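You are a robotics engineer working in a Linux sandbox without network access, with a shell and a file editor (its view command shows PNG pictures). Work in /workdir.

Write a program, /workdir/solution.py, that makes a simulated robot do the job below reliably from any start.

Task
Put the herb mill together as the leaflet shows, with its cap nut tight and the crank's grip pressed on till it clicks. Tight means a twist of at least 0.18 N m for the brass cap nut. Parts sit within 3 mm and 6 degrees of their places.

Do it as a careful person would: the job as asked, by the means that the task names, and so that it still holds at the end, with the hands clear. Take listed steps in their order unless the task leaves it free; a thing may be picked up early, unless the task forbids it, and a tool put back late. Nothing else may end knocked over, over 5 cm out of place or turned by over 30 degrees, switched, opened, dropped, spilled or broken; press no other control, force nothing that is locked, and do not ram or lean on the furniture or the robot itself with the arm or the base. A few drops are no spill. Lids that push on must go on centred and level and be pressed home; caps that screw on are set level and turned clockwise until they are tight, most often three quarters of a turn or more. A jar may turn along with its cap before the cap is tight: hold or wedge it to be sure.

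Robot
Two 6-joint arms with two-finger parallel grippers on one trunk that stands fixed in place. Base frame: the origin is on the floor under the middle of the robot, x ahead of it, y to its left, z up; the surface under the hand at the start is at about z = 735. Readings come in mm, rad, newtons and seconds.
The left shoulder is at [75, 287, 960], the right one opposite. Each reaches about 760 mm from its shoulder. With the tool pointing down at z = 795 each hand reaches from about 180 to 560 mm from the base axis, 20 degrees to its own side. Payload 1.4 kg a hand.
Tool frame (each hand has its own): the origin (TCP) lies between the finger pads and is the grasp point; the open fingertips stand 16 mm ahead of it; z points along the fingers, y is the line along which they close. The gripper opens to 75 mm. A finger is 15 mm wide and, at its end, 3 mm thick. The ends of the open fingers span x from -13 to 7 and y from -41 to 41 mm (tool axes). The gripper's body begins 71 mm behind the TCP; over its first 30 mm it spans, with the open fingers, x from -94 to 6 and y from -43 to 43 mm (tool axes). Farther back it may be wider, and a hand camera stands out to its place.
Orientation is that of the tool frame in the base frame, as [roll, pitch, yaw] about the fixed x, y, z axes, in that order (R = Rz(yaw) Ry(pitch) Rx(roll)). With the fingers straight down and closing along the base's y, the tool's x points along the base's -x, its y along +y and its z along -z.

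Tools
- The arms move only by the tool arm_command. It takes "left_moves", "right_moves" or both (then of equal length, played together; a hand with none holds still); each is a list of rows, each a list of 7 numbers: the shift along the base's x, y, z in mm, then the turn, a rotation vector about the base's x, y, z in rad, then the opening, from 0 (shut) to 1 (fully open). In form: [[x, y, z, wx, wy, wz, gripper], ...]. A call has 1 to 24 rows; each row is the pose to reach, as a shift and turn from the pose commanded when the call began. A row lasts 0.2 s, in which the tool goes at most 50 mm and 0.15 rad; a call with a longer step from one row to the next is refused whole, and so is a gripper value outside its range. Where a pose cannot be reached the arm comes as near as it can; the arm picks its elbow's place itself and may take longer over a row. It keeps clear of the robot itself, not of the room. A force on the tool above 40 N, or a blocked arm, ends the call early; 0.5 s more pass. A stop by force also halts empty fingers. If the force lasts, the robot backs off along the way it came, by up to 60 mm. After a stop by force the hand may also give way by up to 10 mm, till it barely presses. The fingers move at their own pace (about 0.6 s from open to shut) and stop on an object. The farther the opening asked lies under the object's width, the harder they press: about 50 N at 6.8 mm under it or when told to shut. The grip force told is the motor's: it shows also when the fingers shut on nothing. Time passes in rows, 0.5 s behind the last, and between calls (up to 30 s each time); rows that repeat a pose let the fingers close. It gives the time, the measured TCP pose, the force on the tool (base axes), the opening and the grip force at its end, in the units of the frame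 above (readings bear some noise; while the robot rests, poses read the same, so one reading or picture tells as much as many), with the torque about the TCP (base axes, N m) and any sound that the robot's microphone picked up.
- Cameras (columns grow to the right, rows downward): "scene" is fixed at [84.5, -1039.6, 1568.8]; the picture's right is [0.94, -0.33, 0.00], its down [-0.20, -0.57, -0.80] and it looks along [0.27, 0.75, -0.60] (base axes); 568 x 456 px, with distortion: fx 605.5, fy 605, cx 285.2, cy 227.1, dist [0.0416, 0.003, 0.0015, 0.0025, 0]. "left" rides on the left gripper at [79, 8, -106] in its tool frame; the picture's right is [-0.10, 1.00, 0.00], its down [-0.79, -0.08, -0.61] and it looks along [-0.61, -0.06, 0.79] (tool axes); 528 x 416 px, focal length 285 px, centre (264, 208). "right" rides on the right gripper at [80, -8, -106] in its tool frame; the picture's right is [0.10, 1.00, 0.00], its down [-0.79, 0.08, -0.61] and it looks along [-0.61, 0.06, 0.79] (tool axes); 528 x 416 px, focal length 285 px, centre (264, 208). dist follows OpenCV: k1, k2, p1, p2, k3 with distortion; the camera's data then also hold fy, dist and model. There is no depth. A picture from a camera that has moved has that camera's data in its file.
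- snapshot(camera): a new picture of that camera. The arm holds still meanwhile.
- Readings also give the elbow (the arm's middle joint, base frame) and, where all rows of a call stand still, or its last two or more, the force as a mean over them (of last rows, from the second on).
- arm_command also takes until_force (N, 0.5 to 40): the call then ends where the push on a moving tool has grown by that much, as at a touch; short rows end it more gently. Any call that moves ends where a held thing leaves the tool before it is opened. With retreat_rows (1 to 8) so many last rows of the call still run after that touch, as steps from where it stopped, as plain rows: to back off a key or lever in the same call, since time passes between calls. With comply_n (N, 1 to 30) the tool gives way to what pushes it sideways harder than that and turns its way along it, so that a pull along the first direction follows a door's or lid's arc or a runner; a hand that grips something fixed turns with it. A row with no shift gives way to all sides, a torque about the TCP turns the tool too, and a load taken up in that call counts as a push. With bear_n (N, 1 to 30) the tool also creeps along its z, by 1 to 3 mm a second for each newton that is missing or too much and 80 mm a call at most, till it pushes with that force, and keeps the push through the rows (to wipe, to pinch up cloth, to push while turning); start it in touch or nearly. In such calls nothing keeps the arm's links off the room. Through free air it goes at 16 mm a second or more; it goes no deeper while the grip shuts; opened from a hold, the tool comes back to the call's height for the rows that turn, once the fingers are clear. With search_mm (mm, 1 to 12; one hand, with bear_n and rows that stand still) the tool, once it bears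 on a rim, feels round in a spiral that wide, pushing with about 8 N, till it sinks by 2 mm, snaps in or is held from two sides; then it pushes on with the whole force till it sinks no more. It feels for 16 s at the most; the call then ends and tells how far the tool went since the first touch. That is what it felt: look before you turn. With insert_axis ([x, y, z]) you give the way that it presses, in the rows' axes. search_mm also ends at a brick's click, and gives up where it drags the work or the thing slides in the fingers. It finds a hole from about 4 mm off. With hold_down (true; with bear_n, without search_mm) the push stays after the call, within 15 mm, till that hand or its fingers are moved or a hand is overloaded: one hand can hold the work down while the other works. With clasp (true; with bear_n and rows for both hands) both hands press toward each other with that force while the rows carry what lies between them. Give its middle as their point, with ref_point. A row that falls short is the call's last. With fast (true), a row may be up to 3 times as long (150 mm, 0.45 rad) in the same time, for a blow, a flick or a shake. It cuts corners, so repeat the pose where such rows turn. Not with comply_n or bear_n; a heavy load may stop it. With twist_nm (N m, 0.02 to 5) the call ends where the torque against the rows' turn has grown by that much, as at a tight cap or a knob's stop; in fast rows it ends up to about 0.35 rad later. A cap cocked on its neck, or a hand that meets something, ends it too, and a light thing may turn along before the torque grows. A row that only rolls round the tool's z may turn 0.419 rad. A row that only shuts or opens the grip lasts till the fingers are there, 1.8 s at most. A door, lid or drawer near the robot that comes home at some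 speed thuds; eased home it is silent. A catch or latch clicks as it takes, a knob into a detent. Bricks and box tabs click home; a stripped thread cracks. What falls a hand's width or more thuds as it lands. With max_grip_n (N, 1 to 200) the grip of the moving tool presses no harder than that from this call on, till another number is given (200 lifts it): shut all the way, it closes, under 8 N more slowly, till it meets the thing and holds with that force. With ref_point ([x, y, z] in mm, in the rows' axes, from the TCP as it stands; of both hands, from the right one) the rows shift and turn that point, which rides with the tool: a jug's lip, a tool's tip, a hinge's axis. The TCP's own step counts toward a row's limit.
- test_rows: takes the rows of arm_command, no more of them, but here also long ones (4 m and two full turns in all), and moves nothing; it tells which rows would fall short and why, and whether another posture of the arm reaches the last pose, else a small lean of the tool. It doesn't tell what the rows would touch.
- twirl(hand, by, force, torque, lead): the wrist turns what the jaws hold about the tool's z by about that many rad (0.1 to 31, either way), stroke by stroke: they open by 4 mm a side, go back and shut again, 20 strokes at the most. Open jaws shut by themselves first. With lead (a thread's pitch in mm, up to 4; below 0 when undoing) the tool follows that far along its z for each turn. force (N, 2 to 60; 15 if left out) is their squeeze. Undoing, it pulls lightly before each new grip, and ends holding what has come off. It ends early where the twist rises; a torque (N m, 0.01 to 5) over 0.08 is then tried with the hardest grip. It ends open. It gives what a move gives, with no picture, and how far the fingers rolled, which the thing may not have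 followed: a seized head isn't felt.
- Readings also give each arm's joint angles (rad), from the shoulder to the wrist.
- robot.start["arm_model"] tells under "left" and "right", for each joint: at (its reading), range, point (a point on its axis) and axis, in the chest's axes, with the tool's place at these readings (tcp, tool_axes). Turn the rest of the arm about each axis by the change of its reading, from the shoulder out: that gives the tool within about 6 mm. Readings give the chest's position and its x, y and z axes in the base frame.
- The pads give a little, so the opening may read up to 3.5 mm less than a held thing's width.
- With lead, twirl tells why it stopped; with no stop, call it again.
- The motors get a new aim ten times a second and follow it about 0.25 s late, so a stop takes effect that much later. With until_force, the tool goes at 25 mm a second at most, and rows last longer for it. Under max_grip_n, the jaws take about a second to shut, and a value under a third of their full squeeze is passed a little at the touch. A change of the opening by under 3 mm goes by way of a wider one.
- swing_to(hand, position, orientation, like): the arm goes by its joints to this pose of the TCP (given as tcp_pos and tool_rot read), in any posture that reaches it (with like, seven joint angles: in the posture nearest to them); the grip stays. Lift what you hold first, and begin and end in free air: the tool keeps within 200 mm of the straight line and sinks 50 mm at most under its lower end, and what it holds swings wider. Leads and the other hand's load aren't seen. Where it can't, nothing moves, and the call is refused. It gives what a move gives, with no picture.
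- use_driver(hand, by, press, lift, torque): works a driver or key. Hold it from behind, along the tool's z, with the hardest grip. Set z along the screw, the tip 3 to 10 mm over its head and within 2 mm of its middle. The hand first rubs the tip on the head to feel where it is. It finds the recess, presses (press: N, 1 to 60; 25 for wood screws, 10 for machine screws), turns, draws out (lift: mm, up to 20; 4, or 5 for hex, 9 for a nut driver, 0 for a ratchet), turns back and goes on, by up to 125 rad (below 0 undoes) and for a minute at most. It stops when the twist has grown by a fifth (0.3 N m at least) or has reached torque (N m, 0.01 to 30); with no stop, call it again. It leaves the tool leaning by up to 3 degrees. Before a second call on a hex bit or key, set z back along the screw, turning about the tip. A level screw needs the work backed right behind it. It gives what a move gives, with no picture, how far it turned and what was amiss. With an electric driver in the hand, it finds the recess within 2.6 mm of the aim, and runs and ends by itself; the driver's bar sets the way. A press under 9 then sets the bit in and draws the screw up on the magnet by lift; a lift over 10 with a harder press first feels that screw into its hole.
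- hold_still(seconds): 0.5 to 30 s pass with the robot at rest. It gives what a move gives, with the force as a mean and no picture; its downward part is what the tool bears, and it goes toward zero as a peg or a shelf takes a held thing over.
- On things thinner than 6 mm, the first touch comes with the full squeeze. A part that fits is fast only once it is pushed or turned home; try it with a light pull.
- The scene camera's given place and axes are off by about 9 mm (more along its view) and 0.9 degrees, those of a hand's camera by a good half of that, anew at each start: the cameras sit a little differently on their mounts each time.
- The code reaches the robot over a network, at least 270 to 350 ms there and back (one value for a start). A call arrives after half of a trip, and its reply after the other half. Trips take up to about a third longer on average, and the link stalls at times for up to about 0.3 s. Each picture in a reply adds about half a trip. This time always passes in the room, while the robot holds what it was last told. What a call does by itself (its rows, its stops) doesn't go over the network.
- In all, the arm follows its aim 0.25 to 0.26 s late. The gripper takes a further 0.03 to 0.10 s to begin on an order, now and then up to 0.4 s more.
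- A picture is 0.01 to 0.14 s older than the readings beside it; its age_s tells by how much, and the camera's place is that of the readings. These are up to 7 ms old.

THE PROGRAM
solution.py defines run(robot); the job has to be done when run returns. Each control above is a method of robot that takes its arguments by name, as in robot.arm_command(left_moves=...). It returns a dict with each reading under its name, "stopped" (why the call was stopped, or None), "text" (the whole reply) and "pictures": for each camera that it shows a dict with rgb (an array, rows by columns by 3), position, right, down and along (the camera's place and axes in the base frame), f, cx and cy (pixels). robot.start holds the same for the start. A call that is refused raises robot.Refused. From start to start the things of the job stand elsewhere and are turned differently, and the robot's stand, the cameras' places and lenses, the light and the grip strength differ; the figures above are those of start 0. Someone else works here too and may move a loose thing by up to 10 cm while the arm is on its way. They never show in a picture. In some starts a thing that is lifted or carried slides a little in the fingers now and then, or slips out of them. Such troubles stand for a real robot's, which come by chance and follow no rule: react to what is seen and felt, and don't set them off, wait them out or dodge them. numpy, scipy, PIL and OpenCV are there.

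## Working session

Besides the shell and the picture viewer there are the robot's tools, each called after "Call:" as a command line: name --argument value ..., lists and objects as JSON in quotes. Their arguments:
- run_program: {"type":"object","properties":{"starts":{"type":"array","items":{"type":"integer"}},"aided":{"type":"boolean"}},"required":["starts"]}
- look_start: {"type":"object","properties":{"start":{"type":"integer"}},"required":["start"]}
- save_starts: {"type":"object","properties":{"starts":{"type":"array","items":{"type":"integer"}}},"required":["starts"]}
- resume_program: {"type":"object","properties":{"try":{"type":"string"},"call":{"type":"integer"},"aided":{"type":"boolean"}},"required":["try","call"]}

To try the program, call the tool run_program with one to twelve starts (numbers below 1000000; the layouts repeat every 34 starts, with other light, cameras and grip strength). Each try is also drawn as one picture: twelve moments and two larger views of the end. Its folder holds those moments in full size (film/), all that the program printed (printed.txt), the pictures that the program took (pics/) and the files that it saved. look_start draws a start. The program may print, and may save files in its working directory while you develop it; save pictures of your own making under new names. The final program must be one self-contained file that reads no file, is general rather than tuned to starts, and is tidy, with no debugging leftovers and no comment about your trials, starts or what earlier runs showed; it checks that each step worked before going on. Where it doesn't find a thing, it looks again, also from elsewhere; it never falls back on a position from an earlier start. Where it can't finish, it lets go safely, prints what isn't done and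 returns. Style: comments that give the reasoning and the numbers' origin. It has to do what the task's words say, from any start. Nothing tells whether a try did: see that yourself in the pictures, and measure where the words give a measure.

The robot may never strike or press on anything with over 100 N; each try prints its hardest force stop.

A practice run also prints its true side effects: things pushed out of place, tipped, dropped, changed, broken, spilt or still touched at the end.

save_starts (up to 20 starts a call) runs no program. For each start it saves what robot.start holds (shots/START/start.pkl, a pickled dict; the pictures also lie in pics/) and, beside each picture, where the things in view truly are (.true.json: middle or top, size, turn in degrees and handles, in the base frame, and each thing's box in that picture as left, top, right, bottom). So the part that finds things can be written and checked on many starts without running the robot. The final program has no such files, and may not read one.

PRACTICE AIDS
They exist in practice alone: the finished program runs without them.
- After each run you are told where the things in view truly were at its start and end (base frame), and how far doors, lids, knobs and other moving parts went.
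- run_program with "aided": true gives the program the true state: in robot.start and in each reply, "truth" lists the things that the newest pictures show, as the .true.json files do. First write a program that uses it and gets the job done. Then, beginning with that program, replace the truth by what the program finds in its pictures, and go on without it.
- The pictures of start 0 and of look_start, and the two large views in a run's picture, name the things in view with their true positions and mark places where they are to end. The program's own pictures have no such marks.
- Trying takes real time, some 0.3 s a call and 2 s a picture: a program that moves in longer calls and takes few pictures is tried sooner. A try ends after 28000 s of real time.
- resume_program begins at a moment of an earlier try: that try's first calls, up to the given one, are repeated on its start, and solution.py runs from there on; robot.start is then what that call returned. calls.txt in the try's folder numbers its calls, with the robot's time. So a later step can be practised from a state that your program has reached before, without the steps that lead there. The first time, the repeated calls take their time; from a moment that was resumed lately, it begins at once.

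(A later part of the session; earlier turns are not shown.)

```bash
cd /workdir; cat src/h_plan.py src/i_hands.py
```

```text
# ---------------------------------------------------------------------------
# Planning: which arm holds a part in which way, and where it changes its hold if no
# single hold suits both ends.
# ---------------------------------------------------------------------------

def way_out(tool):
    """Upward, within the plane of the fingers."""
    closing = tool[..., :3, 1]
    return unit(UP - closing * closing[..., 2:])


def park_of(arm):
    return inverse(arm.base, tool_at((200, 1.03 * arm.base[1], 1000)))


def open_for(grip):
    return min(75.0, grip.width + 16)


def pose_costs(room, arm, stations, opening, snug=(), load=None):
    """How awkward it is for an arm to pass through tool poses (one stack for each station on
    the way); infinite where it can't. Near a joint's end or another thing it costs more."""
    joints = inverse(arm.base, np.array(stations))
    slack = arm.slack(joints).min(0)
    cost = np.full(slack.shape, np.inf)
    good = slack > 0.07
    if good.any():
        parked = park_of(room.arms[arm is room.arms[0]])
        free = np.min([room.clearance(arm, each[good], opening, load, snug, other=parked) for each in joints], 0)
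        cost[good] = np.where(free > 0, 12 * np.maximum(0.3 - slack[good], 0) + 0.3 * np.maximum(12 - free, 0), np.inf)
    return cost


SMALL = 25      # a part under this radius is hidden from a watcher who faces the back of a finger


def hold_costs(room, part, T, rise, picking, snug=()):
    """The cost of each hold [arm, spin, grip] on a part at pose T, with the hand coming down
    from `rise` above. To pick, it also needs a look from farther back."""
    thing = room.things[part]
    kept, thing.pose = thing.pose, T
    tools = T @ part.spins[:, None] @ np.array([grip.tool for grip in part.grips])
    openings = np.array([open_for(grip) for grip in part.grips])
    costs = np.zeros((2,) + tools.shape[:2])
    for k, arm in enumerate(room.arms):
        for opening in set(openings):
            some = tools[:, openings == opening]
            stations = [some, shifted(some, rise * way_out(some))] + [some @ at(z=-70)] * picking
            costs[k][:, openings == opening] = pose_costs(room, arm, stations, opening, (part, *snug))
        if picking:
            sight = np.linspace(apply(tools, arm.mount[:3, 3]), apply(T, part.balance), 14)[2:-1]
            others = [other for other in room.things if other not in (part, BOARD)]
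            costs[k] += 4 * (np.minimum(room.fixed_distance(sight), room.distance(sight, others, 10)).min(0) < 6)
        elif part.radius < SMALL:
            costs[k] += 3 * (tools[..., :3, 1] @ unit((T[:3, 3] - room.arms[1 - k].base) * [1, 1, 0])) ** 2
    thing.pose = kept
    return costs + [grip.cost for grip in part.grips]


def lifts(part):
    """Which grips can lift a part: leaning by over 30 degrees, the wrist gives way under the mill."""
    return np.array([not part.weight or grip.lean <= 30 for grip in part.grips])


def overlap(part, T=np.eye(4)):
    """How far the hand rises till its fingers are clear of a part."""
    return np.ptp(apply(T, part.shape.cloud)[:, 2]) * 0.6 + 12


def free_spots(room, part, count=5):
    """Level places with room around them, spread over the board, the handiest first."""
    board = room.things[BOARD].pose
    size = min(part.radius, 85)
    spots = apply(board, [(x, y, 9) for x in span(size - 140, 140 - size, 15) for y in span(-330, 330, 20)])
    others = [other for other in room.things if other not in (part, BOARD)]
    free = np.min([room.distance(spots + UP * z, others, 150) for z in (2, 25, 110)], 0) - size
    fittings = apply(board, [(-27, 313, 9), (-72, -243, 9), (-72, -301, 9)])
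    free = np.minimum(np.minimum(free, norm(spots[:, None] - fittings).min(1) - size - 15), spots[:, 0] - size - 175)
    for T in room.reserved if part is not MILL else ():
        free = np.minimum(free, norm(spots - T[:3, 3]) - size - 110)
    cost = np.where(free > 8, np.abs(spots[:, 0] - 330) + 0.4 * np.abs(spots[:, 1]) + 4 * np.maximum(50 - free, 0), np.inf)
    found = []
    while len(found) < count and np.isfinite(cost.min()):
        found.append(spots[cost.argmin()])
        cost[norm(spots - found[-1]) < 100] = np.inf
    return found


def stops_for(room, part):
    """Poses in which a part may be set down on its way: upright, or lying as it lies now."""
    now = pose(turn=room.things[part].pose[:3, :3])
    turns = [turned(2, yaw) for yaw in range(0, 360 // len(part.spins), 30)]
    if tilt_of(now) > 60:
        turns += [turned(2, yaw) @ now for yaw in range(0, 360, 30)]
    return [room.rested(part, pose(spot) @ turn @ pose(-part.middle)) for spot in free_spots(room, part) for turn in turns]


HOP = 7.0       # setting a part down once more costs as much as a very awkward hold


def plan_hop(room, part, goals, rise, snug=(), allowed=True, shun=0.0):
    """The first hop of the cheapest way to bring a part to one of the goal poses. shun: further
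    costs of the holds, for those that have failed."""
    now = room.things[part].pose
    start = hold_costs(room, part, now, overlap(part, now), True, snug) + shun
    ends = [(T, np.where(allowed, hold_costs(room, part, T, rise, False, snug), np.inf)) for T in goals]
    value = [0.0] * len(ends)
    if min((start.min(1) + cost.min(1)).min() for _, cost in ends) > HOP:
        ends += [(T, np.where(lifts(part), hold_costs(room, part, T, overlap(part, T), True), np.inf)) for T in stops_for(room, part)]
        best = np.array([cost.min(1) for _, cost in ends])
        value = np.where(np.arange(len(ends)) < len(goals), 0, np.inf)
        for _ in range(4):
            onward = (best + value[:, None, None]).min(0)
            value = np.minimum(value, (best + onward).min((1, 2)) + HOP)
    totals = np.array([start.min(1) + cost.min(1) + rest for (_, cost), rest in zip(ends, value)])
    if not np.isfinite(totals.min()):
        raise Trouble(f"no hand can take the {part.name} from where it lies to where it belongs")
    end, side, k = np.unravel_index(totals.argmin(), totals.shape)
    T, cost = ends[end]
    first, last = part.spins[start[side, :, k].argmin()], part.spins[cost[side, :, k].argmin()]
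    grip = part.grips[k]
    return SimpleNamespace(arm=room.arms[side], grip=grip, grasp=first @ grip.tool, to=T @ last @ inv(first),
                           final=end < len(goals), cost=totals.min(), choice=(side, start[side, :, k].argmin(), k))


# ---------------------------------------------------------------------------
# Handling: looking, picking and setting down.
# ---------------------------------------------------------------------------

def lever(source, to):
    """Turns a nudge about one pose's origin into the same nudge about another's."""
    out = np.eye(6)
    out[:3, 3:] = np.cross(to[:3, 3] - source[:3, 3], np.eye(3))
    return out


def hold_known(arm, doubt):
    """A held part can slide along the pads by `doubt` mm and swivel about the line between them,
    but hardly move otherwise."""
    axes = np.kron(np.eye(2), arm.tool[:3, :3].T) @ lever(arm.tool @ arm.hold, arm.tool @ pose(PADS))
    return axes.T @ np.diag(np.r_[doubt, 0.5, doubt, np.radians([1, 1.5 * doubt, 1 + doubt])] ** -2.0) @ axes


def loosen(fit, part):
    """Half hidden by the fingers, a part's distance and tilt come out wrong by up to 3 mm and 2
    degrees, and alike each time. This doubt is added to the fit's own."""
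    middle = fit.pose @ pose(part.middle)
    sight = unit(middle[:3, 3] - fit.view.eye)
    doubt = np.linalg.inv(spread(0.1, 0.1, 2, 2))
    doubt[:3, :3] += 3 ** 2 * np.outer(sight, sight)
    share = np.linalg.inv(np.eye(6) + fit.weight @ lever(middle, fit.pose) @ doubt @ lever(middle, fit.pose).T)
    fit.weight, fit.pull = share @ fit.weight, share @ fit.pull
    return fit


class Hands(Scout):
    def __init__(self, robot):
        super().__init__(robot)
        self.shunned = {}       # per part, further costs of the holds that have been tried

    def relocate(self, arm, part, reach, doubt):
        """Measures a loose part anew, from where the hand is. Its height is known best from
        the ground it lies on, and so is its tilt where that ground is flat."""
        thing, view = self.things[part], self.look(arm)
        flat = self.room.is_flat(part, thing.pose) and self.room.height(part, thing.pose) < 12
        expected = self.room.rested(part, thing.pose) if flat else pose(thing.pose[:3, 3] * [1, 1, 0] + thing.guess[2, 3] * UP, thing.guess[:3, :3])
        known = spread(max(doubt, 4), 2.5, 0.7 if flat else 6, 8 if len(part.spins) < 24 or tilt_of(expected) > 60 else 0.5)
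        fit = self.match(view, part, thing.pose, known, reach, np.linspace(-doubt, doubt, 5), expected=expected)
        if fit.share < 0.45:
            raise Trouble(f"the {part.name} is not where it was")
        thing.pose = fit.pose

    def in_hand(self, arm, first=False):
        """Measures how the part sits between the fingers. Later pictures would only repeat the
        first one's errors, so they count only where the outline fits clearly better elsewhere."""
        view, part = self.look(arm), arm.held
        T, known = view.tool @ arm.anchor, hold_known(arm, 0.8)
        slid = self.match(view, part, T, hold_known(arm, 5), 14, beside=self.mounted)
        fit = self.match(view, part, T, known, beside=self.mounted)
        if slid.share > max(0.6, fit.share + 0.15):
            say("SLID", gap(slid.pose, T) * D6, fit.share, slid.share, true_miss(part))
            fit, known, first = slid, hold_known(arm, 5), True
        if first and fit.share > 0.5:
            loosen(fit, part)
            T = nudged(T, np.linalg.solve(fit.weight + known, fit.weight @ gap(fit.pose, T) + fit.pull))
            arm.hold = arm.anchor = nudged(np.eye(4), gap(inv(view.tool) @ T, np.eye(4)))
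        self.things[part].pose = arm.tool @ arm.hold
        return fit

    def take(self, part, hop):
        """Takes hold of a part. Gives False if the plan no longer suits its pose."""
        arm, thing = hop.arm, self.things[part]
        self.park(self.other(arm))
        arm.grip, planned = 1.0, thing.pose @ hop.grasp
        self.go(arm, inverse(arm.base, planned @ at(z=-70)))
        self.relocate(arm, part, 40, 12)
        tool = thing.pose @ hop.grasp
        say("found off by", gap(tool, planned) * D6)
        if norm(gap(tool, planned)[:2]) > 14 or norm(gap(tool, planned)[3:]) > np.radians(12):
            return False
        arm.grip = open_for(hop.grip) / 75
        arm.line(shifted(tool, overlap(part, thing.pose) * way_out(tool)))
        self.relocate(arm, part, 12, 2)
        tool = thing.pose @ hop.grasp
        arm.poise(tool, PADS, 8)
        self.relocate(arm, part, 8, 1)
        arm.touch_down(thing.pose @ hop.grasp, PADS)
        self.relocate(arm, part, 8, 1)
        off = gap(thing.pose @ hop.grasp, arm.tool) * D6
        arm.set_grip(0, max_grip_n=200)
        if not hop.grip.width - 5 < arm.opening < hop.grip.width + 3:
            raise Trouble(f"the fingers missed the {part.name}")
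        # The fingers bring the part to their middle.
        hold = inv(arm.tool) @ thing.pose
        arm.held, arm.width, arm.load, arm.clicked = part, arm.opening, part.weight, False
        arm.hold = arm.anchor = shifted(hold, -apply(hold @ hop.grasp, PADS) * [0, 1, 0])
        say("took", off, arm.opening)
        return True

    def lift(self, arm):
        arm.line(shifted(arm.tool, (25 + arm.load) * UP), 6 if arm.load else 10, free=not arm.load)
        before = arm.hold
        fit = self.in_hand(arm, first=True)
        say("lifted", fit.share, gap(arm.hold, before) * D6)

    def let_go(self, arm, rise):
        part = arm.held
        self.things[part].pose = arm.tool @ arm.hold
        arm.load = 0.0
        arm.ease()
        arm.set_grip(min(75, arm.opening + 12))
        arm.held = None
        arm.line(shifted(arm.tool, rise * way_out(arm.tool)), 10, free=False)

    def set_down(self, arm, T):
        part = arm.held
        self.go(arm, inverse(arm.base, shifted(T, (25 + part.weight) * UP) @ inv(arm.hold)))
        self.in_hand(arm)
        arm.line(shifted(T, (12 + part.weight) * UP) @ inv(arm.hold), 6)
        arm.line(shifted(T, -7 * UP) @ inv(arm.hold), 3, free=False)
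        self.let_go(arm, overlap(part, T))
        self.things[part] = Thing(part, self.room.rested(part, self.things[part].pose))

    def put_aside(self, arm):
        """Sets the held part down on the handiest free place."""
        part = arm.held
        stops = np.array([T @ spin for T in stops_for(self.room, part) for spin in part.spins[::2]])
        tools = stops @ inv(arm.hold)
        kept = self.things.pop(part)
        cost = pose_costs(self.room, arm, [tools, shifted(tools, 35 * UP)], min(75, arm.opening + 12))
        self.things[part] = kept
        if np.isinf(cost.min()):
            raise Trouble(f"there is no free place for the {part.name}")
        self.set_down(arm, stops[(cost + norm(gap(tools, arm.tool)[:, 3:])).argmin()])

    def move(self, part, goals):
        self.set_down(*self.fetch(part, goals, overlap(part), spare=False))

    def make_room(self, part):
        """Moves the loose neighbour that keeps the hands from a part, if there is one."""
        def best_hold():
            return hold_costs(self.room, part, T, overlap(part, T), True, self.mounted)[..., lifts(part)].min()
        T, middle = self.things[part].pose, self.things[part].middle
        if np.isfinite(best_hold()):
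            return
        costs = {}
        for other in PARTS:
            if other not in (part, *self.mounted) and norm(self.things[other].middle - middle) < 220:
                kept = self.things.pop(other)
                costs[other], self.things[other] = best_hold() + norm(kept.middle - middle) / 50, kept
        if np.isfinite(min(costs.values(), default=np.inf)):
            other = min(costs, key=costs.get)
            say("== make room", other.name)
            self.room.reserved.append(T)
            stops = stops_for(self.room, other)
            self.room.reserved.pop()
            self.move(other, stops)

    def fetch(self, part, goals, rise, allowed=True, spare=True):
        """Takes a part in a hold that suits one of the goal poses, setting it down on the way
        as often as that needs. Gives the arm and that pose."""
        for _ in range(8):
            self.find(part)
            if spare:
                self.make_room(part)
            shun = self.shunned.setdefault(part, np.zeros((2, len(part.spins), len(part.grips))))
            hop = plan_hop(self.room, part, goals, rise, self.mounted, allowed, np.where(lifts(part), shun, np.inf))
            # Should this hold fail, the next try will be from another side.
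            side, spin, k = hop.choice
            shun[side] += 1.5 * np.exp(-norm(gap(part.spins[:, None] @ np.array([grip.tool for grip in part.grips]),
                                                 hop.grasp)[..., 3:]) ** 2 / 0.3)
            say("==", part.name, hop.arm.hand, "lean", hop.grip.lean, "final", hop.final, hop.cost, hop.to[:3, 3])
            if not self.take(part, hop):
                continue
            self.lift(hop.arm)
            shun[:] = 0
            off = gap(hop.arm.hold @ hop.grasp @ pose(PADS), pose(PADS))
            if hop.final and norm(off[:3]) < 4 and norm(off[3:]) < np.radians(6):
                return hop.arm, hop.to
            self.put_aside(hop.arm) if hop.final else self.set_down(hop.arm, hop.to)
        raise Trouble(f"the {part.name} does not sit well in the fingers")
```

```bash
cd /workdir; cat src/k_nut.py src/m_job.py
```

```text
# ---------------------------------------------------------------------------
# The last steps: crank, nut, grip and box.
# ---------------------------------------------------------------------------

class Fitter(Stack):
    def on_shaft(self, arm, grasp, yaws, height):
        """Joint angles for a grasp on the shaft's top; yaws count from the mill's."""
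        mill = self.things[MILL].pose
        top = apply(self.things[CONE].pose, (NUT.seat - CONE.seat) * UP)
        axis = shifted(mill, (top - apply(mill, NUT.seat * UP)) * [1, 1, 0])
        return inverse(arm.base, axis @ at(z=height + 0 * np.asarray(yaws), yaw=yaws) @ grasp)

    def square_up(self):
        """Turns the shaft so that its square is in line with the mill. Fingers that shut on the
        square turn it parallel to themselves unless it stands over 28 degrees askew; then
        they stay 9.5 mm apart instead of 7, and it is within 22 degrees of a line 40 degrees on."""
        arm = self.arms[0]
        self.park(self.arms[1])
        grasp, yaws, height = tool_at((0, 0, 16.3)), np.arange(0, 360, 90), CRANK.seat + 3
        yaw = yaws[np.nanargmin(np.abs(self.on_shaft(arm, grasp, yaws + 20, height)[:, 5]))]
        arm.grip = 28 / 75
        self.go(arm, self.on_shaft(arm, grasp, yaw, 190))
        for turn in (0, 40, 0, 0, 40, 0):
            self.measure([arm])
            arm.poise(forward(arm.base, self.on_shaft(arm, grasp, yaw + turn, height)), PADS, 8)
            self.measure([arm])
            arm.touch_down(forward(arm.base, self.on_shaft(arm, grasp, yaw + turn, height)), PADS)
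            arm.set_grip(0, max_grip_n=200)
            say("square", turn, arm.opening)
            parallel = 5.5 < arm.opening < 8.2
            if parallel and turn:
                arm.follow(self.on_shaft(arm, grasp, span(yaw + turn, yaw, 8)[1:], height + 0.5), 20, free=False)
            arm.set_grip(28)
            if parallel and not turn:
                cone, off = self.things[CONE], yaw_of(inv(self.things[CONE].pose) @ arm.tool @ inv(grasp))
                cone.pose = cone.pose @ turned(2, off - yaw)
                return arm.line(shifted(arm.tool, 30 * UP), 10)
        raise Trouble("the shaft's square can't be turned into line")

    def put_crank(self):
        self.square_up()
        arm, goal = self.bring(CRANK)
        arms = self.approach(arm, goal)
        self.thread(arms, goal)
        off = yaw_of(inv(self.things[MILL].pose) @ self.things[CRANK].pose)
        if abs(off) > 2:
            arm.follow(self.on_shaft(arm, inv(arm.hold), span(off, 0, 8)[1:], CRANK.seat), 12, free=False)
            self.things[CONE].pose = self.things[CONE].pose @ turned(2, -off)
        self.leave(arms)

    def plan_strokes(self, grasp):
        """The right hand's pose with its fingers to both sides of the crank's end, and the yaws
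        between which the left hand can then turn the nut."""
        worker, holder = self.arms
        yaws = np.arange(0, 360, 10)
        postures = self.on_shaft(worker, grasp, yaws, NUT.seat + 3)
        free = (worker.slack(postures) > 0.05) & (worker.slack(self.on_shaft(worker, grasp, yaws, STEPS[NUT].hover)) > 0.02)
        # The lower corner of the fingertips lies beside the crank as it droops.
        cages = self.place_of(CRANK, None, CRANK.seat) @ tool_at((45, 0, -8.5), 180, np.arange(60, 91, 5)) @ at(-5.1, 0, -16.3)
        best = (3, None)
        for cage in cages[np.isfinite(pose_costs(self.room, holder, [cages, cages @ at(z=-45)], 36, self.mounted))]:
            clear = free.copy()
            clear[free] = apart(arm_spheres(worker, postures[free], 40), arm_spheres(holder, inverse(holder.base, cage), 36)) > 5
            runs = np.cumprod([np.roll(clear, -n) for n in range(15)], 0).sum(0) - 1
            scores = runs - np.abs(np.nan_to_num(postures[(np.arange(36) + runs // 2) % 36, 5])) / 4
            last = scores.argmax()
            best = max(best, (scores[last], (cage, yaws[last] + 10 * runs[last], yaws[last])), key=lambda found: found[0])
        if best[1] is None:
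            raise Trouble("no hand can hold the crank while the nut is turned")
        return best[1]

    def stroke(self, grasp, first, last, pace, **stop):
        """One clockwise turn of the nut between two yaws, with the crank held so that the shaft can't
        follow, and the way back. Both hands open between strokes, so that nothing stays strained.
        Gives how far the fingers went, and the twist at the end."""
        worker, holder = self.arms
        holder.set_grip(0, max_grip_n=200)
        worker.set_grip(0, max_grip_n=200)
        if not (23 < worker.opening < 29 and 14 < holder.opening < 24):
            raise Trouble("the fingers have not got the nut and the crank")
        worker.follow(self.on_shaft(worker, grasp, span(first, last, 8)[1:], self.floor_of(NUT) - 0.5), pace, free=False, **stop)
        now = last + (yaw_of(inv(self.things[MILL].pose) @ worker.tool @ inv(grasp)) - last + 20) % 360 - 20
        twist = worker.reply[worker.hand + "_moment"][2]
        self.unscrewed = max(0, self.unscrewed - (first - now) / 360 * PITCH)
        say("stroke", int(first - now), self.unscrewed, twist, worker.opening, holder.opening)
        worker.set_grip(40)
        holder.set_grip(36)
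        if worker.adrift:
            worker.resync()
        worker.follow(self.on_shaft(worker, grasp, span(now - 1, first, 8)[1:], self.floor_of(NUT)), 48)
        return first - now, twist

    def tighten(self):
        worker, holder = self.arms
        grasp = next(grip.tool for grip in NUT.grips if grip.lean == 0)
        _, first, last = self.plan_strokes(grasp)
        self.park(holder)
        worker.grip, holder.grip = 40 / 75, 36 / 75
        self.go(worker, self.on_shaft(worker, grasp, first, STEPS[NUT].hover))
        self.measure([worker])
        cage, first, last = self.plan_strokes(grasp)
        worker.line(forward(worker.base, self.on_shaft(worker, grasp, first, STEPS[NUT].hover)))
        self.go(holder, inverse(holder.base, cage @ at(z=-45)))
        view = self.stack_view(holder, False)
        cage = holder.tool @ inv(view.tool) @ cage
        say("holder off by", gap(holder.tool, view.tool) * D6, first - last)
        holder.line(cage @ at(z=-5), 8)
        holder.line(cage, 4)
        worker.line(forward(worker.base, self.on_shaft(worker, grasp, first, self.floor_of(NUT))), 5)
        stalls, spare = 0, 3 * 360
        while stalls < 2 and spare > 0:
            self.measure([worker])
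            turn, _ = self.stroke(grasp, first, last, 48, twist_nm=0.35)
            stalls = stalls + 1 if turn < 35 else 0
            spare -= turn * (self.unscrewed == 0)
        # The twist is read to about 0.15 N m only. So the fingers go on till they slip on the
        # nut, which with their full squeeze takes well over the 0.18 N m asked for.
        twists = [self.stroke(grasp, first, first - 40, 14)[1] for _ in range(3)]
        worker.line(shifted(worker.tool, 30 * UP), 10)
        holder.line(holder.tool @ at(z=-45), 10)
        left, self.unscrewed = self.unscrewed, 0
        self.things[CRANK].pose = self.place_of(CRANK)
        self.things[NUT].pose = self.place_of(NUT)
        self.measure([worker, holder])
        say("tight?", twists, left, self.shares, self.miss_of(CRANK), true_miss(NUT), true_miss(CRANK))
        short = self.sits([worker, holder], NUT)
        if short > 2 or np.median(twists) < 0.25:
            self.unscrewed = min(max(short, 0), THREAD)
            raise Trouble("the cap nut is not tight")

    def put_grip(self):
        arm, goal = self.bring(GRIP)
        arms = self.approach(arm, goal)
        self.thread(arms, goal)
        # The crank is brought round to where the leaflet shows it, which also sets the shaft upright.
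        arm.ease()
        self.measure(arms)
        way = apply(self.things[MILL].pose, (PIN, 0, GRIP.seat)) - self.things[GRIP].pose[:3, 3]
        arm.line(shifted(arm.tool, way * [1, 1, 0] + min(way[2], 1) * UP), 3, free=False)
        self.things[CONE].pose = self.place_of(CONE)
        for part in (LID, SPACER, CRANK):
            self.things[part].pose = self.place_of(part, -yaw_of(inv(self.things[MILL].pose) @ self.things[CONE].pose))
        self.snapped |= arm.clicked
        self.leave(arms)

    def snap_grip(self):
        """Squeezes the grip onto its pin, with one finger on its top and one under the crank. Pushing
        harder from above would lever the shaft out of the mill."""
        say("snapped?", self.snapped)
        if self.snapped and not FORCE_SNAP:
            return
        # The pads' middle lies 1 mm low, so that the upper finger touches first.
        turn, dip, roll = lattice(range(-90, 91, 15), (80, 90), (-90, 90)).T
        grasps = tool_at((PIN, 0, 20), 180 + turn, dip) @ turned(2, roll) @ pose(-PADS)
        tools = self.things[CRANK].pose @ grasps
        costs = np.array([pose_costs(self.room, arm, [tools, tools @ at(z=-55)], 75, self.mounted) for arm in self.arms])
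        costs += np.abs(turn) / 45 + (90 - dip) / 5
        side, best = np.unravel_index(costs.argmin(), costs.shape)
        if np.isinf(costs.min()):
            raise Trouble("no hand can reach the grip from the side")
        arm = self.arms[side]
        self.park(self.other(arm))
        arm.grip, arm.clicked = 1.0, False
        self.go(arm, inverse(arm.base, tools[best] @ at(z=-55)))
        for back in (20, 0):
            self.measure([arm])
            arm.line(self.things[CRANK].pose @ grasps[best] @ at(z=-back), 5)
        arm.set_grip(0, max_grip_n=200)
        say("squeezed", arm.hand, turn[best], dip[best], roll[best], arm.opening, arm.clicked, true_miss(GRIP), true_miss(NUT))
        # Home, crank and grip are 42 mm high together, and the pads give by 1 mm.
        self.snapped = arm.clicked or 38 < arm.opening < 42
        arm.set_grip(75)
        arm.line(arm.tool @ at(z=-55), 8)
        if not self.snapped:
            raise Trouble("the grip does not click")

    def put_box(self):
        """Slides the box into the opening. It has only 1.4 mm of play to each side, so it goes in askew:
        one corner first, then sideways against the post by that corner, and then straight."""
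        def nose(x, y, z, yaw, pitch=3):
            return self.things[MILL].pose @ at(side * x, y - 49.6, BOX.seat + z, side * yaw) @ turned(0, -pitch) @ at(y=-82.2)
        self.drawn, side = BOX_OUT, 1
        allowed = np.array([grip.seats for grip in BOX.grips]) & (np.arange(2) == 0)[:, None, None]
        arm, _ = self.fetch(BOX, [nose(0, 82.2 - BOX_OUT + 8, 0, 0, 0)], 8, allowed)
        arms = self.approach(arm, lambda height: nose(-3.3, -17, height - BOX.seat, 9))
        for _ in range(4):
            for place in ((-3.3, -14, 9, 9), (-3.3, -13, -2, 9), (-3.3, 2, -2, 9), (4.5, 3, -2, 9), (3, 12, -2, 5)):
                arm.line(nose(*place) @ inv(arm.hold), 2.5, free=place[2] > 0)
                if place[0] < 0 or place[1] > 10:
                    self.measure(arms)
                    say("box", place, apply(inv(self.things[MILL].pose) @ self.things[BOX].pose, (0, 82.2, 0)) - [0, -49.6, BOX.seat], self.miss_of(BOX)[3:], self.shares, true_miss(BOX))
            # With its other corner caught on the post, the nose's middle would be at most 3 mm in.
            if self.miss_of(BOX)[1] > BOX_OUT - 82.2 + 6:
                arm.line(nose(0, 82.2 - BOX_OUT, -1, 0, 1.5) @ inv(arm.hold), 2.5, free=False)
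                self.measure(arms)
                return self.leave(arms)
            arm.line(nose(0, -17, 1, 5) @ inv(arm.hold), 4, free=False)
            side = -side
        raise Trouble("the catch box does not enter its opening")

    def push_box(self):
        """Pushes the box home by its knob, with the shut fingers, leaning away from the stack."""
        arm, box = self.arms[0], self.things[BOX]
        yaw, lean, roll = lattice(range(0, 181, 30), range(0, 51, 10), range(-50, 51, 10)).T
        tips = tool_at((0, -28, 18), yaw, lean, roll) @ at(1.7, 0, -16.3)
        out, home = self.drawn + 20, self.place_of(BOX, 0) @ at(y=self.drawn)
        box.pose = home @ at(y=20)
        costs = [pose_costs(self.room, arm, [home @ at(y=y) @ tips], 0, (MILL, BOX)) + (lean + np.abs(roll) + np.abs(yaw - 90) / 3) / 120
                 for y in (-out, 10)]
        box.pose = self.place_of(BOX, 0)
        # If no one lean suits both ends of the way, the hand leans over as it pushes.
        cost = costs[0][:, None] + costs[1] + cdist(*[np.c_[yaw, lean, roll]] * 2) / 12
        first, last = np.unravel_index(cost.argmin(), cost.shape)
        say("push", cost.min(), [(int(yaw[k]), int(lean[k]), int(roll[k])) for k in (first, last)])
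        if np.isinf(cost.min()):
            raise Trouble("the hand can't reach the box's knob")
        arm.grip = 0.0
        self.go(arm, inverse(arm.base, home @ at(y=-out) @ tips[first]))
        # Aimed 10 mm too far, the soft arm pushes with about 5 N, which the mill's weight holds.
        arm.line(home @ at(y=10) @ tips[last], 4, free=False)
        say("pushed", arm.force, apply(inv(home) @ arm.tool, (-1.7, 0, 16.3)))
        arm.line(home @ at(y=-20) @ tips[last], 8)
        self.drawn, box.pose = 0.0, home
        short = self.sits(self.overlook(BOX), BOX)
        if short > 2.5:
            self.drawn = min(short, BOX_OUT)
            raise Trouble("the catch box is not all the way in")


FORCE_SNAP = True
# ---------------------------------------------------------------------------
# The job.
# ---------------------------------------------------------------------------

class Job(Fitter):
    def crowd(self, T, margin=30):
        """The loose parts near the mill's base if it stood at T."""
        return [part for part in PARTS if part not in self.mounted
                and np.abs(apply(inv(T) @ self.things[part].pose, part.shape.cloud)[:, :2]).max(1).min() < 70 + margin]

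    def choose_station(self):
        """Where the mill is put together. Within 395 mm of its base the left hand can turn the nut
        with its fingers down; from 530 mm off, the right one can reach the crank lengthwise. Turned
        by -135 degrees, the mill has its opening toward the left hand, and its crank toward the right."""
        x, y, yaw = np.array(list(itertools.product(range(350, 461, 10), range(60, 241, 10), (-150, -135, -120)))).T
        places = at(x, y, BOARD_TOP, yaw)
        near, far = (norm((places[:, :3, 3] - base)[:, :2]) for base in BASES.values())
        base = np.array(list(itertools.product(span(-85, 85, 8), span(-85, 85, 8), [0])))
        lane = np.array(list(itertools.product(span(-50, 50, 8), span(-200, -80, 8), [0])))
        level = self.room.ground(apply(places, 0.6 * base)).min(1) == BOARD_TOP
        level &= self.room.ground(apply(places, np.vstack([base, lane]))).max(1) == BOARD_TOP
        cost = np.abs(near - 370) / 15 + np.maximum(near - 395, 0) + np.abs(far - 560) / 20 + np.maximum(530 - far, 0) / 3
        return places[np.where(level, cost + np.abs(yaw + 135) / 15 + [3 * len(self.crowd(T)) for T in places], np.inf).argmin()]

    def clear(self, places, margin=30):
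        for part in PARTS:
            if any(part in self.crowd(T, margin) for T in places):
                self.persist(part, lambda: self.move(part, stops_for(self.room, part)))

    def draw_mill(self):
        """A mill that stands too far off to be lifted is slid nearer, with half its weight on the hand."""
        self.find(MILL)
        T = self.things[MILL].pose
        costs = hold_costs(self.room, MILL, T, 35, True)
        if costs[..., lifts(MILL)].min() < 7:
            return
        ends = [self.room.rested(MILL, shifted(T, by)) for by in lattice((-50, -80, -110), (-50, 0, 50), [0])]
        there = np.array([hold_costs(self.room, MILL, end, 35, True) for end in ends])
        best = np.argmin([cost[..., lifts(MILL)].min() + (cost + costs).min() + 5 * len(self.crowd(end, 12)) + norm(gap(end, T)) / 50
                          for cost, end in zip(there, ends)])
        side, _, k = np.unravel_index((there[best] + costs).argmin(), costs.shape)
        self.room.reserved.append(ends[best])
        self.clear([ends[best]], 12)
        self.room.reserved.pop()
        arm, grip = self.arms[side], MILL.grips[k]
        say("== draw mill", arm.hand, grip.lean, costs[..., lifts(MILL)].min(), gap(ends[best], T))
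        if not self.take(MILL, SimpleNamespace(arm=arm, grip=grip, grasp=grip.tool)):
            raise Trouble("the mill body has moved")
        arm.load /= 2
        arm.line(shifted(arm.tool, gap(ends[best], T)[:3] + 2 * UP), 6, free=False)
        self.let_go(arm, 40)
        self.lost(MILL)

    def carry_mill(self, station):
        """Brings the mill to its station, and makes sure from close by that it stands the right way round."""
        self.draw_mill()
        self.move(MILL, [station])
        self.missing.add(MILL)
        self.identify(self.inspect(self.arms[0], MILL, 2), MILL, False, 40)
        self.find(MILL)
        off = gap(self.things[MILL].pose, station)
        say("mill", off * D6, true_place(MILL))
        if norm(off[:3]) > 25 or norm(off[3:]) > np.radians(12):
            raise Trouble("the mill body does not stand where it should")

    def place_mill(self):
        station = self.choose_station()
        say("station", station[:3, 3], [p.name for p in self.crowd(station)])
        self.room.reserved.append(station)
        self.clear([station])
        self.persist(MILL, lambda: self.carry_mill(station))
        self.mounted = [MILL]

    def withdraw(self, arm):
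        """Gets a hand clear after a mishap. A part that it still holds is put on the board, unless it
        is on its guide: pulled up, the nut or the grip would take the whole shaft along."""
        part = arm.held
        if part in STEPS and STEPS[part].parent in self.mounted and norm(self.miss_of(part)[:2]) < 40 + part.radius:
            height = self.height_of(arm)
            if part is BOX:
                arm.line(self.things[MILL].pose @ at(y=-160, z=20) @ inv(arm.hold), 5, free=False)
            elif part in (NUT, GRIP) and height < STEPS[part].gate - 1:
                self.let_go(arm, overlap(part))
            else:
                arm.line(shifted(arm.tool, max(1, STEPS[part].hover - height) * UP), 5, free=False)
        if arm.held:
            self.put_aside(arm)
        elif norm(arm.joints - park_of(arm)) > 0.15:
            back = inverse(arm.base, arm.tool @ at(z=-45)) if arm.tool[2, 2] > -0.55 else raised(arm, arm.joints, 25)
            if not np.isnan(back).any():
                arm.follow(back, 8, free=False)

    def clear_hands(self):
        """Leaves both hands empty and open. If there is no better place, a part is let down where it is."""
        for attempt in range(3):
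            for arm in self.arms:
                if arm.adrift:
                    arm.resync()
                if arm.held:
                    self.things[arm.held].pose = arm.tool @ arm.hold
                if not arm.held or arm.opening < arm.width / 2 + 0.5:
                    arm.held, arm.load = None, 0.0
                    arm.set_grip(min(75, max(arm.opening + 10, 36)))
            with suppress(Trouble):
                for arm in self.arms:
                    if arm.held and attempt == 2:
                        arm.line(shifted(arm.tool, -(self.room.height(arm.held, arm.tool @ arm.hold) + 5) * UP), 5, free=False)
                        self.let_go(arm, overlap(arm.held))
                    self.withdraw(arm)
                return

    def persist(self, part, action):
        """Runs a step, and after a mishap clears up and runs it again, unless the part
        turns out to be in its place after all."""
        for _ in range(6):
            try:
                return action()
            except Trouble as mishap:
                say("TROUBLE", mishap)
                trouble = mishap
            self.clear_hands()
            with suppress(Trouble):
                if part and self.recheck(part):
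                    return
        raise trouble

    def recheck(self, part):
        """Is a part that was last seen at its seat in it? If it isn't seen there at all, it is missing."""
        if part is MILL or STEPS[part].parent not in self.mounted or norm(self.miss_of(part)[:2]) > 40:
            self.lost(part)
            return False
        self.mounted += [part] * (part not in self.mounted)
        try:
            seated = self.is_in(self.overlook(part), part)
        finally:
            self.mounted.remove(part)
        self.mounted += [part] * bool(seated)
        self.missing.discard(part) if self.perched else self.lost(part)
        return seated

    def steps(self):
        """What is to be done, in the leaflet's order."""
        yield "finding the parts", self.explore
        yield "setting up the mill body", self.place_mill
        for part in PARTS:
            action = {CRANK: self.put_crank, GRIP: self.put_grip, BOX: self.put_box}.get(part, partial(self.put_on, part))
            yield f"putting the {part.name} in place", partial(self.persist, part, action)
            if part is NUT:
                yield "tightening the cap nut", partial(self.persist, None, self.tighten)
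            if part is GRIP:
                yield "pressing the grip on", partial(self.persist, None, self.snap_grip)
        yield "pushing the catch box home", partial(self.persist, None, self.push_box)
```

```bash
cd /workdir; cat src/j_stack.py
```

```text
# ---------------------------------------------------------------------------
# The stack on the mill. One camera can't tell a part that is higher from one that is nearer,
# so the idle hand watches from the side.
# ---------------------------------------------------------------------------

def step(parent, play, tilt, gate, hover, offset=(0, 0)):
    """parent: what guides a part; play and tilt: how loosely (mm, degrees). Heights of the part's
    underside in the mill: where it meets its guide, and where it is brought to."""
    return SimpleNamespace(parent=parent, play=play, tilt=tilt, gate=gate, hover=hover, offset=offset)


STEPS = {SCREEN: step(MILL, 0.3, 0.5, 83.6, 98), RING: step(MILL, 0.3, 0.5, 73.6, 95),
         CONE: step(MILL, 0.4, 1.2, 83.6, 102), HOPPER: step(RING, 0.5, 0.7, 91.2, 195),
         LID: step(CONE, 0.25, 1.0, 161.6, 196), SPACER: step(CONE, 0.35, 1.5, 161.6, 196),
         CRANK: step(CONE, 0.7, 2.5, 168.6, 196), NUT: step(CONE, 0.4, 1.5, 182.6, 197),
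         GRIP: step(CRANK, 0.5, 2.0, 187, 202, (PIN, 0)), BOX: step(MILL, 0.8, 1.0, 11, 32, (0, -49.6))}
RING_TOP = RING.seat + 30.4     # the cone has this mouth to pass before it meets its post
THREAD, PITCH = 6.3, 1.0        # how far the nut screws down, and how far in a turn
BOX_OUT = 60.0      # this far out, the box hangs in its opening, and the hand that holds it is 25 mm from the hopper


class Stack(Hands):
    def __init__(self, robot):
        super().__init__(robot)
        self.unscrewed, self.drawn = THREAD, BOX_OUT        # how far the nut and the box still have to go
        self.snapped = False        # has the grip clicked?
        self.perched = False        # was the part that was last checked seen on its way in?

    def floor_of(self, part):
        return part.seat + self.unscrewed * (part is NUT)

    def place_of(self, part, yaw=None, height=None):
        """Where a part sits on its guide, or is on its way there; `yaw` counts from the guide's.
        Let go, the crank droops by 15 degrees over the shaft's shoulder; the nut's last 3 mm level it."""
        how = STEPS[part]
        guide = self.things[how.parent].pose
        yaw = yaw_of(inv(guide) @ self.things[part].pose) if yaw is None else yaw
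        T = guide @ at(*how.offset, (self.floor_of(part) if height is None else height) - how.parent.seat, yaw)
        if part is CRANK and height is None and CRANK in self.mounted:
            return T @ at(10) @ turned(1, min(15, 4.5 * self.unscrewed)) @ at(-10)
        return T @ at(y=-self.drawn * (part is BOX))

    def miss_of(self, part):
        """How a part lies against its place, in the place's axes (mm, degrees)."""
        return gap(inv(self.place_of(part)) @ self.things[part].pose, np.eye(4)) * np.r_[1, 1, 1, np.degrees([1, 1, 1])]

    def move_stack(self, T):
        by = gap(T @ inv(self.things[MILL].pose), np.eye(4))
        for part in self.mounted:
            self.things[part].pose = nudged(np.eye(4), by) @ self.things[part].pose

    def stack_view(self, arm, moves, unsure=None):
        """A picture in which the stack has been found. Either the stack is moved to where this camera
        sees it, or the camera to where the stack is."""
        view, mill = self.look(arm), self.things[MILL].pose
        for each in self.arms:
            if each.held:
                self.things[each.held].pose = each.tool @ each.hold
        view.blockers = [(thing.part.shape, thing.pose) for thing in self.things.values()
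                         if thing.part is unsure or thing.part not in (*self.mounted, BOARD)]
        stack = Group([(part.shape, inv(mill) @ self.things[part].pose) for part in self.mounted if part is not unsure])
        fit = view.seek(stack, mill, spread(6, 6, 1.2, 2), 30, (-8, 0, 8))
        if fit.share < 0.36 or fit.length < 150:
            say("stack not seen", arm.hand, fit.share, fit.length)
        elif moves:
            self.move_stack(fit.pose)
        else:
            by = mill @ inv(fit.pose)
            view.camera, view.tool = by @ view.camera, by @ view.tool
        return view

    def measure(self, arms, unsure=None):
        """Refines the poses of the mill, the parts on it and the part in the first arm's hand from a
        picture of each arm, by least squares. The second camera's own place is left open; an
        `unsure` part is left out. Gives the pictures."""
        worker, held = arms[0], arms[0].held
        parts = [part for part in self.mounted if part is not unsure] + [held] * bool(held)
        terms, sightings, views, shares = [], [], [], {}

        def add(weight, offset, pull=np.zeros(6), robust=False, **blocks):
            rows = np.zeros((6, 6 * len(parts) + 6))
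            for index, block in blocks.values():
                rows[:, 6 * index:6 * index + 6] += block
            terms.append((rows, weight, weight @ offset - pull, offset, robust))

        for arm in arms:
            views.append(self.stack_view(arm, arm is worker, unsure))
            for part in parts[:-1] if held and arm is worker else parts:
                T = self.things[part].pose
                if part is held:
                    fit = self.match(views[-1], part, T, spread(2.5, 2.5, 2, 3), 5)
                else:
                    fit = self.match(views[-1], part, T, spread(1.2, 1.0, 0.5 if part is MILL else 1 + STEPS[part].tilt, 2), 4)
                if fit.length > (200 if part is MILL else 2.5 * min(part.radius, 40)):
                    shares[part] = max(shares.get(part, 0), fit.share)
                    if fit.share > 0.6:
                        sightings.append((part, fit, arm is not worker))
        self.shares = {p.name[-4:]: int(100 * s) for p, s in shares.items() if p in (MILL, CONE, CRANK, held) or s < 0.5}

        for part, fit, aside in sightings:
            T = self.things[part].pose
            add(fit.weight * min(1, (fit.share - 0.45) / 0.3), gap(T, fit.pose), fit.pull, True, own=(parts.index(part), np.eye(6)),
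                camera=(len(parts), aside * lever(self.things[MILL].pose, T)))
        add(spread(3, 3, 1, 1), np.zeros(6), own=(len(parts), np.eye(6)))
        for k, part in enumerate(parts):
            T = self.things[part].pose
            if part is MILL:
                add(spread(3, 3, 1, 1), np.zeros(6), own=(k, np.eye(6)))
            elif part is held:
                add(hold_known(worker, 1.5), gap(T, worker.tool @ worker.anchor), own=(k, np.eye(6)))
            else:
                how = STEPS[part]
                play = 4 if part is BOX and self.drawn else how.play
                add(spread(play, 0.3 + how.tilt / 4, how.tilt, 5), gap(T, self.place_of(part)), own=(k, np.eye(6)),
                    guide=(parts.index(how.parent), -lever(self.things[how.parent].pose, T)))
        change = np.zeros(6 * len(parts) + 6)
        for _ in range(6):
            trust = [1 / (1 + robust * (rows @ change + offset) @ weight @ (rows @ change + offset) / 12)
                     for rows, weight, _, offset, robust in terms]
            change = -np.linalg.solve(sum(t * rows.T @ weight @ rows for t, (rows, weight, *_) in zip(trust, terms)),
                                      sum(t * rows.T @ pull for t, (rows, _, pull, *_) in zip(trust, terms)))
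        for part, own in zip(parts, change.reshape(-1, 6)):
            self.things[part].pose = nudged(self.things[part].pose, own)
        if held:
            worker.hold = nudged(np.eye(4), gap(inv(worker.tool) @ self.things[held].pose, np.eye(4)))
            worker.anchor = nudged(worker.anchor, 0.3 * gap(worker.hold, worker.anchor))
        return views

    def watch(self, worker, target, postures):
        """Brings the idle hand to where it sees a point from the side, clear of the working
        arm in these postures. Gives the arms whose cameras are of use."""
        arm = self.other(worker)
        turn, dip, far = np.array(list(itertools.product(range(-75, 76, 15), (15, 25, 35, 45), (240, 270, 310, 360)))).T
        yaw = heading(target - arm.base) + turn
        tools = tool_at([0, 0, 0], yaw, 60 - dip)
        sight = (turned(2, yaw) @ turned(1, dip))[:, :3, 0]
        joints = inverse(arm.base, shifted(tools, target - far[:, None] * sight - apply(tools, arm.mount[:3, 3])))
        poor = worker.tool[:3, 1] if worker.held and worker.held.radius < SMALL else worker.tool[:3, :3] @ worker.mount[:3, 2]
        cost = far / 60 + np.abs(dip - 25) / 15 + 5 * np.cos(np.radians(yaw - heading(poor))) ** 2
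        cost[arm.slack(joints) < 0.12] = np.inf
        arm.grip = 1.0
        for k in np.argsort(cost)[:np.isfinite(cost).sum()]:
            # The robot keeps its arms up to 50 mm farther apart than the spheres do.
            if all(self.room.clearance(arm, joints[k], 75, other=posture) > 12
                   and apart(arm_spheres(arm, joints[k], 75), arm_spheres(worker, posture)) > 60 for posture in postures):
                try:
                    self.go(arm, joints[k])
                    return [worker, arm]
                except Trouble:
                    if arm.adrift:
                        self.park(arm)
        return [worker]

    def height_of(self, arm):
        """Of the held part's underside, in the mill."""
        return (inv(self.place_of(arm.held, 0, 0)) @ arm.tool @ arm.hold)[2, 3]

    def approach(self, arm, goal):
        """Brings the held part over its guide, and the other hand to watch. goal: the part's pose
        at a height. Gives the arms whose cameras are of use."""
        part, how = arm.held, STEPS[arm.held]
        self.go(arm, inverse(arm.base, goal(how.hover) @ inv(arm.hold)))
        self.in_hand(arm)
        lowest = inverse(arm.base, goal(part.seat) @ inv(arm.hold))
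        arms = self.watch(arm, goal(how.gate + 10)[:3, 3], [arm.joints, lowest])
        self.measure(arms)
        return arms

    def line_up(self, arms, goal, gate, within=0.6, nose=np.zeros(3)):
        """Sets the wrist so that the shoulder's arc will lead the held part's nose through the gate."""
        arm, astray, above = arms[0], np.inf, 0
        for count in range(5):
            point, target = apply(arm.hold, nose), apply(goal(gate), nose)
            if count < 3 and (astray > 4 or above > 15):
                arm.poise(goal(gate) @ inv(arm.hold), point, 6)
            else:
                if above < 2.5:
                    arm.dip(point, target[2] + 6)
                arm.take_aim(point, target)
            self.measure(arms)
            point, target = apply(arm.hold, nose), apply(goal(gate), nose)
            joints, rates = arm.steered(point, target)
            astray, above = norm((joints - arm.joints)[3:5] * rates[3:5]), apply(arm.tool, point)[2] - target[2]
            say("aim", self.miss_of(arm.held)[:5], astray, self.shares, true_miss(arm.held))
            if astray < within:
                break
        else:
            arm.take_aim(point, target)
        return point, target

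    def press(self, arm, goal, floor):
        """Lowers the held part till it comes to rest. It goes in steps of 13 mm, so that the soft
        arm presses with under 10 N where it hangs."""
        height = np.inf
        while self.height_of(arm) < height - 4 and not arm.clicked:
            height = self.height_of(arm)
            arm.line(goal(max(height - 13, floor - 7)) @ inv(arm.hold), 3, free=False)

    def feel_key(self, arm, goal):
        """Turns a part that rests on its lugs or its square a little each way till it drops in.
        Steps of 7 degrees can't skip the 9 degrees of play."""
        seat = arm.held.seat
        for turn in (7, -7, 14, -14):
            height = self.height_of(arm)
            arm.line(goal(seat - 3) @ turned(2, turn) @ inv(arm.hold), 2.5, free=False)
            say("key", turn, height - seat, self.height_of(arm) - seat, true_miss(arm.held))
            if self.height_of(arm) < max(height - 2.5, seat + 2.5):
                arm.hold, arm.anchor = arm.hold @ turned(2, -turn), arm.anchor @ turned(2, -turn)
                return self.press(arm, goal, seat)

    def thread(self, arms, goal):
        """Lowers the held part to where it comes to rest. Where it hangs, it is lifted and aimed
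        anew; if it hangs there again, it is aimed a little to each side in turn."""
        arm = arms[0]
        part, how = arm.held, STEPS[arm.held]
        floor, gate, aside = self.floor_of(part), how.gate, np.zeros(3)
        if how.hover - gate > 25:
            arm.line(goal(gate + 16) @ inv(arm.hold), 5)
        for count in range(8):
            if count:
                # A nut that has taken to its thread would lift the shaft, so it is lifted least.
                arm.line(goal(max(gate, self.height_of(arm)) + (4 if part is NUT else 8)) @ inv(arm.hold), 4, free=False)
                self.in_hand(arm)
            if part is CONE and self.height_of(arm) > RING_TOP - 3:
                self.line_up(arms, goal, RING_TOP, 1.2)
                arm.line(goal(gate + 3) @ inv(arm.hold), 3, free=False)
            point, target = self.line_up(arms, lambda height: shifted(goal(height), aside), gate)
            arm.dip(point, target[2] - 5, free=False)
            self.press(arm, goal, floor)
            self.measure(arms)
            say("pressed", self.miss_of(part), arm.force, self.shares, true_miss(part))
            if part in (RING, CRANK) and 4 < self.height_of(arm) - floor < 9.5:
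                self.feel_key(arm, goal)
                self.measure(arms)
            over = self.height_of(arm) - floor
            # What has got well onto the shaft or the pin, but sticks in the hand's hold, goes on when let go.
            enough = how.gate - floor - 8 if part in (LID, SPACER, GRIP) else 2.5 if part is NUT else 3.5
            if (part is GRIP and arm.clicked) or (-8 < over < enough and norm(self.miss_of(part)[:2]) < 4.5 + 2 * (part is GRIP)):
                return
            # On the shaft it would drag the shaft along with each new aim.
            gate = how.gate if how.parent in (CONE, CRANK) else np.clip(floor + over, floor + 3, how.gate)
            aside = apply(turned(2, 137 * count), (1.5 * (count > 0), 0, 0))
        raise Trouble(f"the {part.name} does not go down to its seat")

    def sits(self, arms, part):
        """How far short of its place a part is: its outline is tried at each 3 mm along its way in.
        Infinite if it fits nowhere."""
        views, how = self.measure(arms, part), STEPS[part]
        place, way = self.place_of(part), (0, -1, 0) if part is BOX else UP
        best = (0.5, np.inf, place)
        for short in range(-9 if part is BOX and self.drawn else 0, 31 if part is BOX else int(how.gate - part.seat) + 10, 3):
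            T = place @ pose(short * np.array(way))
            fits = [self.match(view, part, T, spread(how.play + 0.7, 1, how.tilt + 0.7, 5), 3) for view in views]
            share = sum(fit.share * fit.length for fit in fits) / (sum(fit.length for fit in fits) + 10) + 0.08 * (short == 0)
            clearest = max(fits, key=lambda fit: fit.share * fit.length).pose
            best = max(best, (share, apply(inv(place), clearest[:3, 3]) @ way, clearest), key=lambda found: found[0])
        self.things[part] = Thing(part, best[2])
        self.perched = np.isfinite(best[1])
        say("sits?", part.name, best[0], best[1], self.miss_of(part), true_miss(part))
        return best[1]

    def is_in(self, arms, part):
        """Is a part where it should be when let go? The box need only have entered its opening, and
        the grip be on its pin."""
        return self.sits(arms, part) < (11 if part in (BOX, GRIP) else 2.8)

    def bring(self, part):
        """Fetches a part. Gives the arm, and the part's pose over its seat at a height."""
        how = STEPS[part]
        seats = np.array([grip.seats for grip in part.grips])
        arm, T = self.fetch(part, [self.place_of(part, 0)], how.hover - self.floor_of(part), seats)
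        yaw = yaw_of(inv(self.things[how.parent].pose) @ T)
        return arm, lambda height: self.place_of(part, yaw, height)

    def leave(self, arms):
        part = arms[0].held
        self.let_go(arms[0], overlap(part))
        self.mounted.append(part)
        if not self.is_in(arms, part):
            raise Trouble(f"the {part.name} does not sit in its place")

    def overlook(self, part):
        """Brings the left hand over a part of the stack, and the right one to its side."""
        arm, place = self.arms[0], self.things[MILL].pose[:3, 3]
        top = max(apply(self.things[each].pose, each.shape.cloud)[:, 2].max() for each in self.mounted)
        self.park(self.arms[1])
        arm.grip = 1.0
        if part is BOX:
            tool = self.things[MILL].pose @ tool_at((0, -165, 100), 90, 25)
        else:
            tool = tool_at((*place[:2], max(top + 40, 915)), heading(place - arm.base), 10)
        self.go(arm, inverse(arm.base, tool))
        return self.watch(arm, self.place_of(part)[:3, 3], [arm.joints])

    def put_on(self, part):
        arm, goal = self.bring(part)
        arms = self.approach(arm, goal)
        self.thread(arms, goal)
        self.leave(arms)
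```

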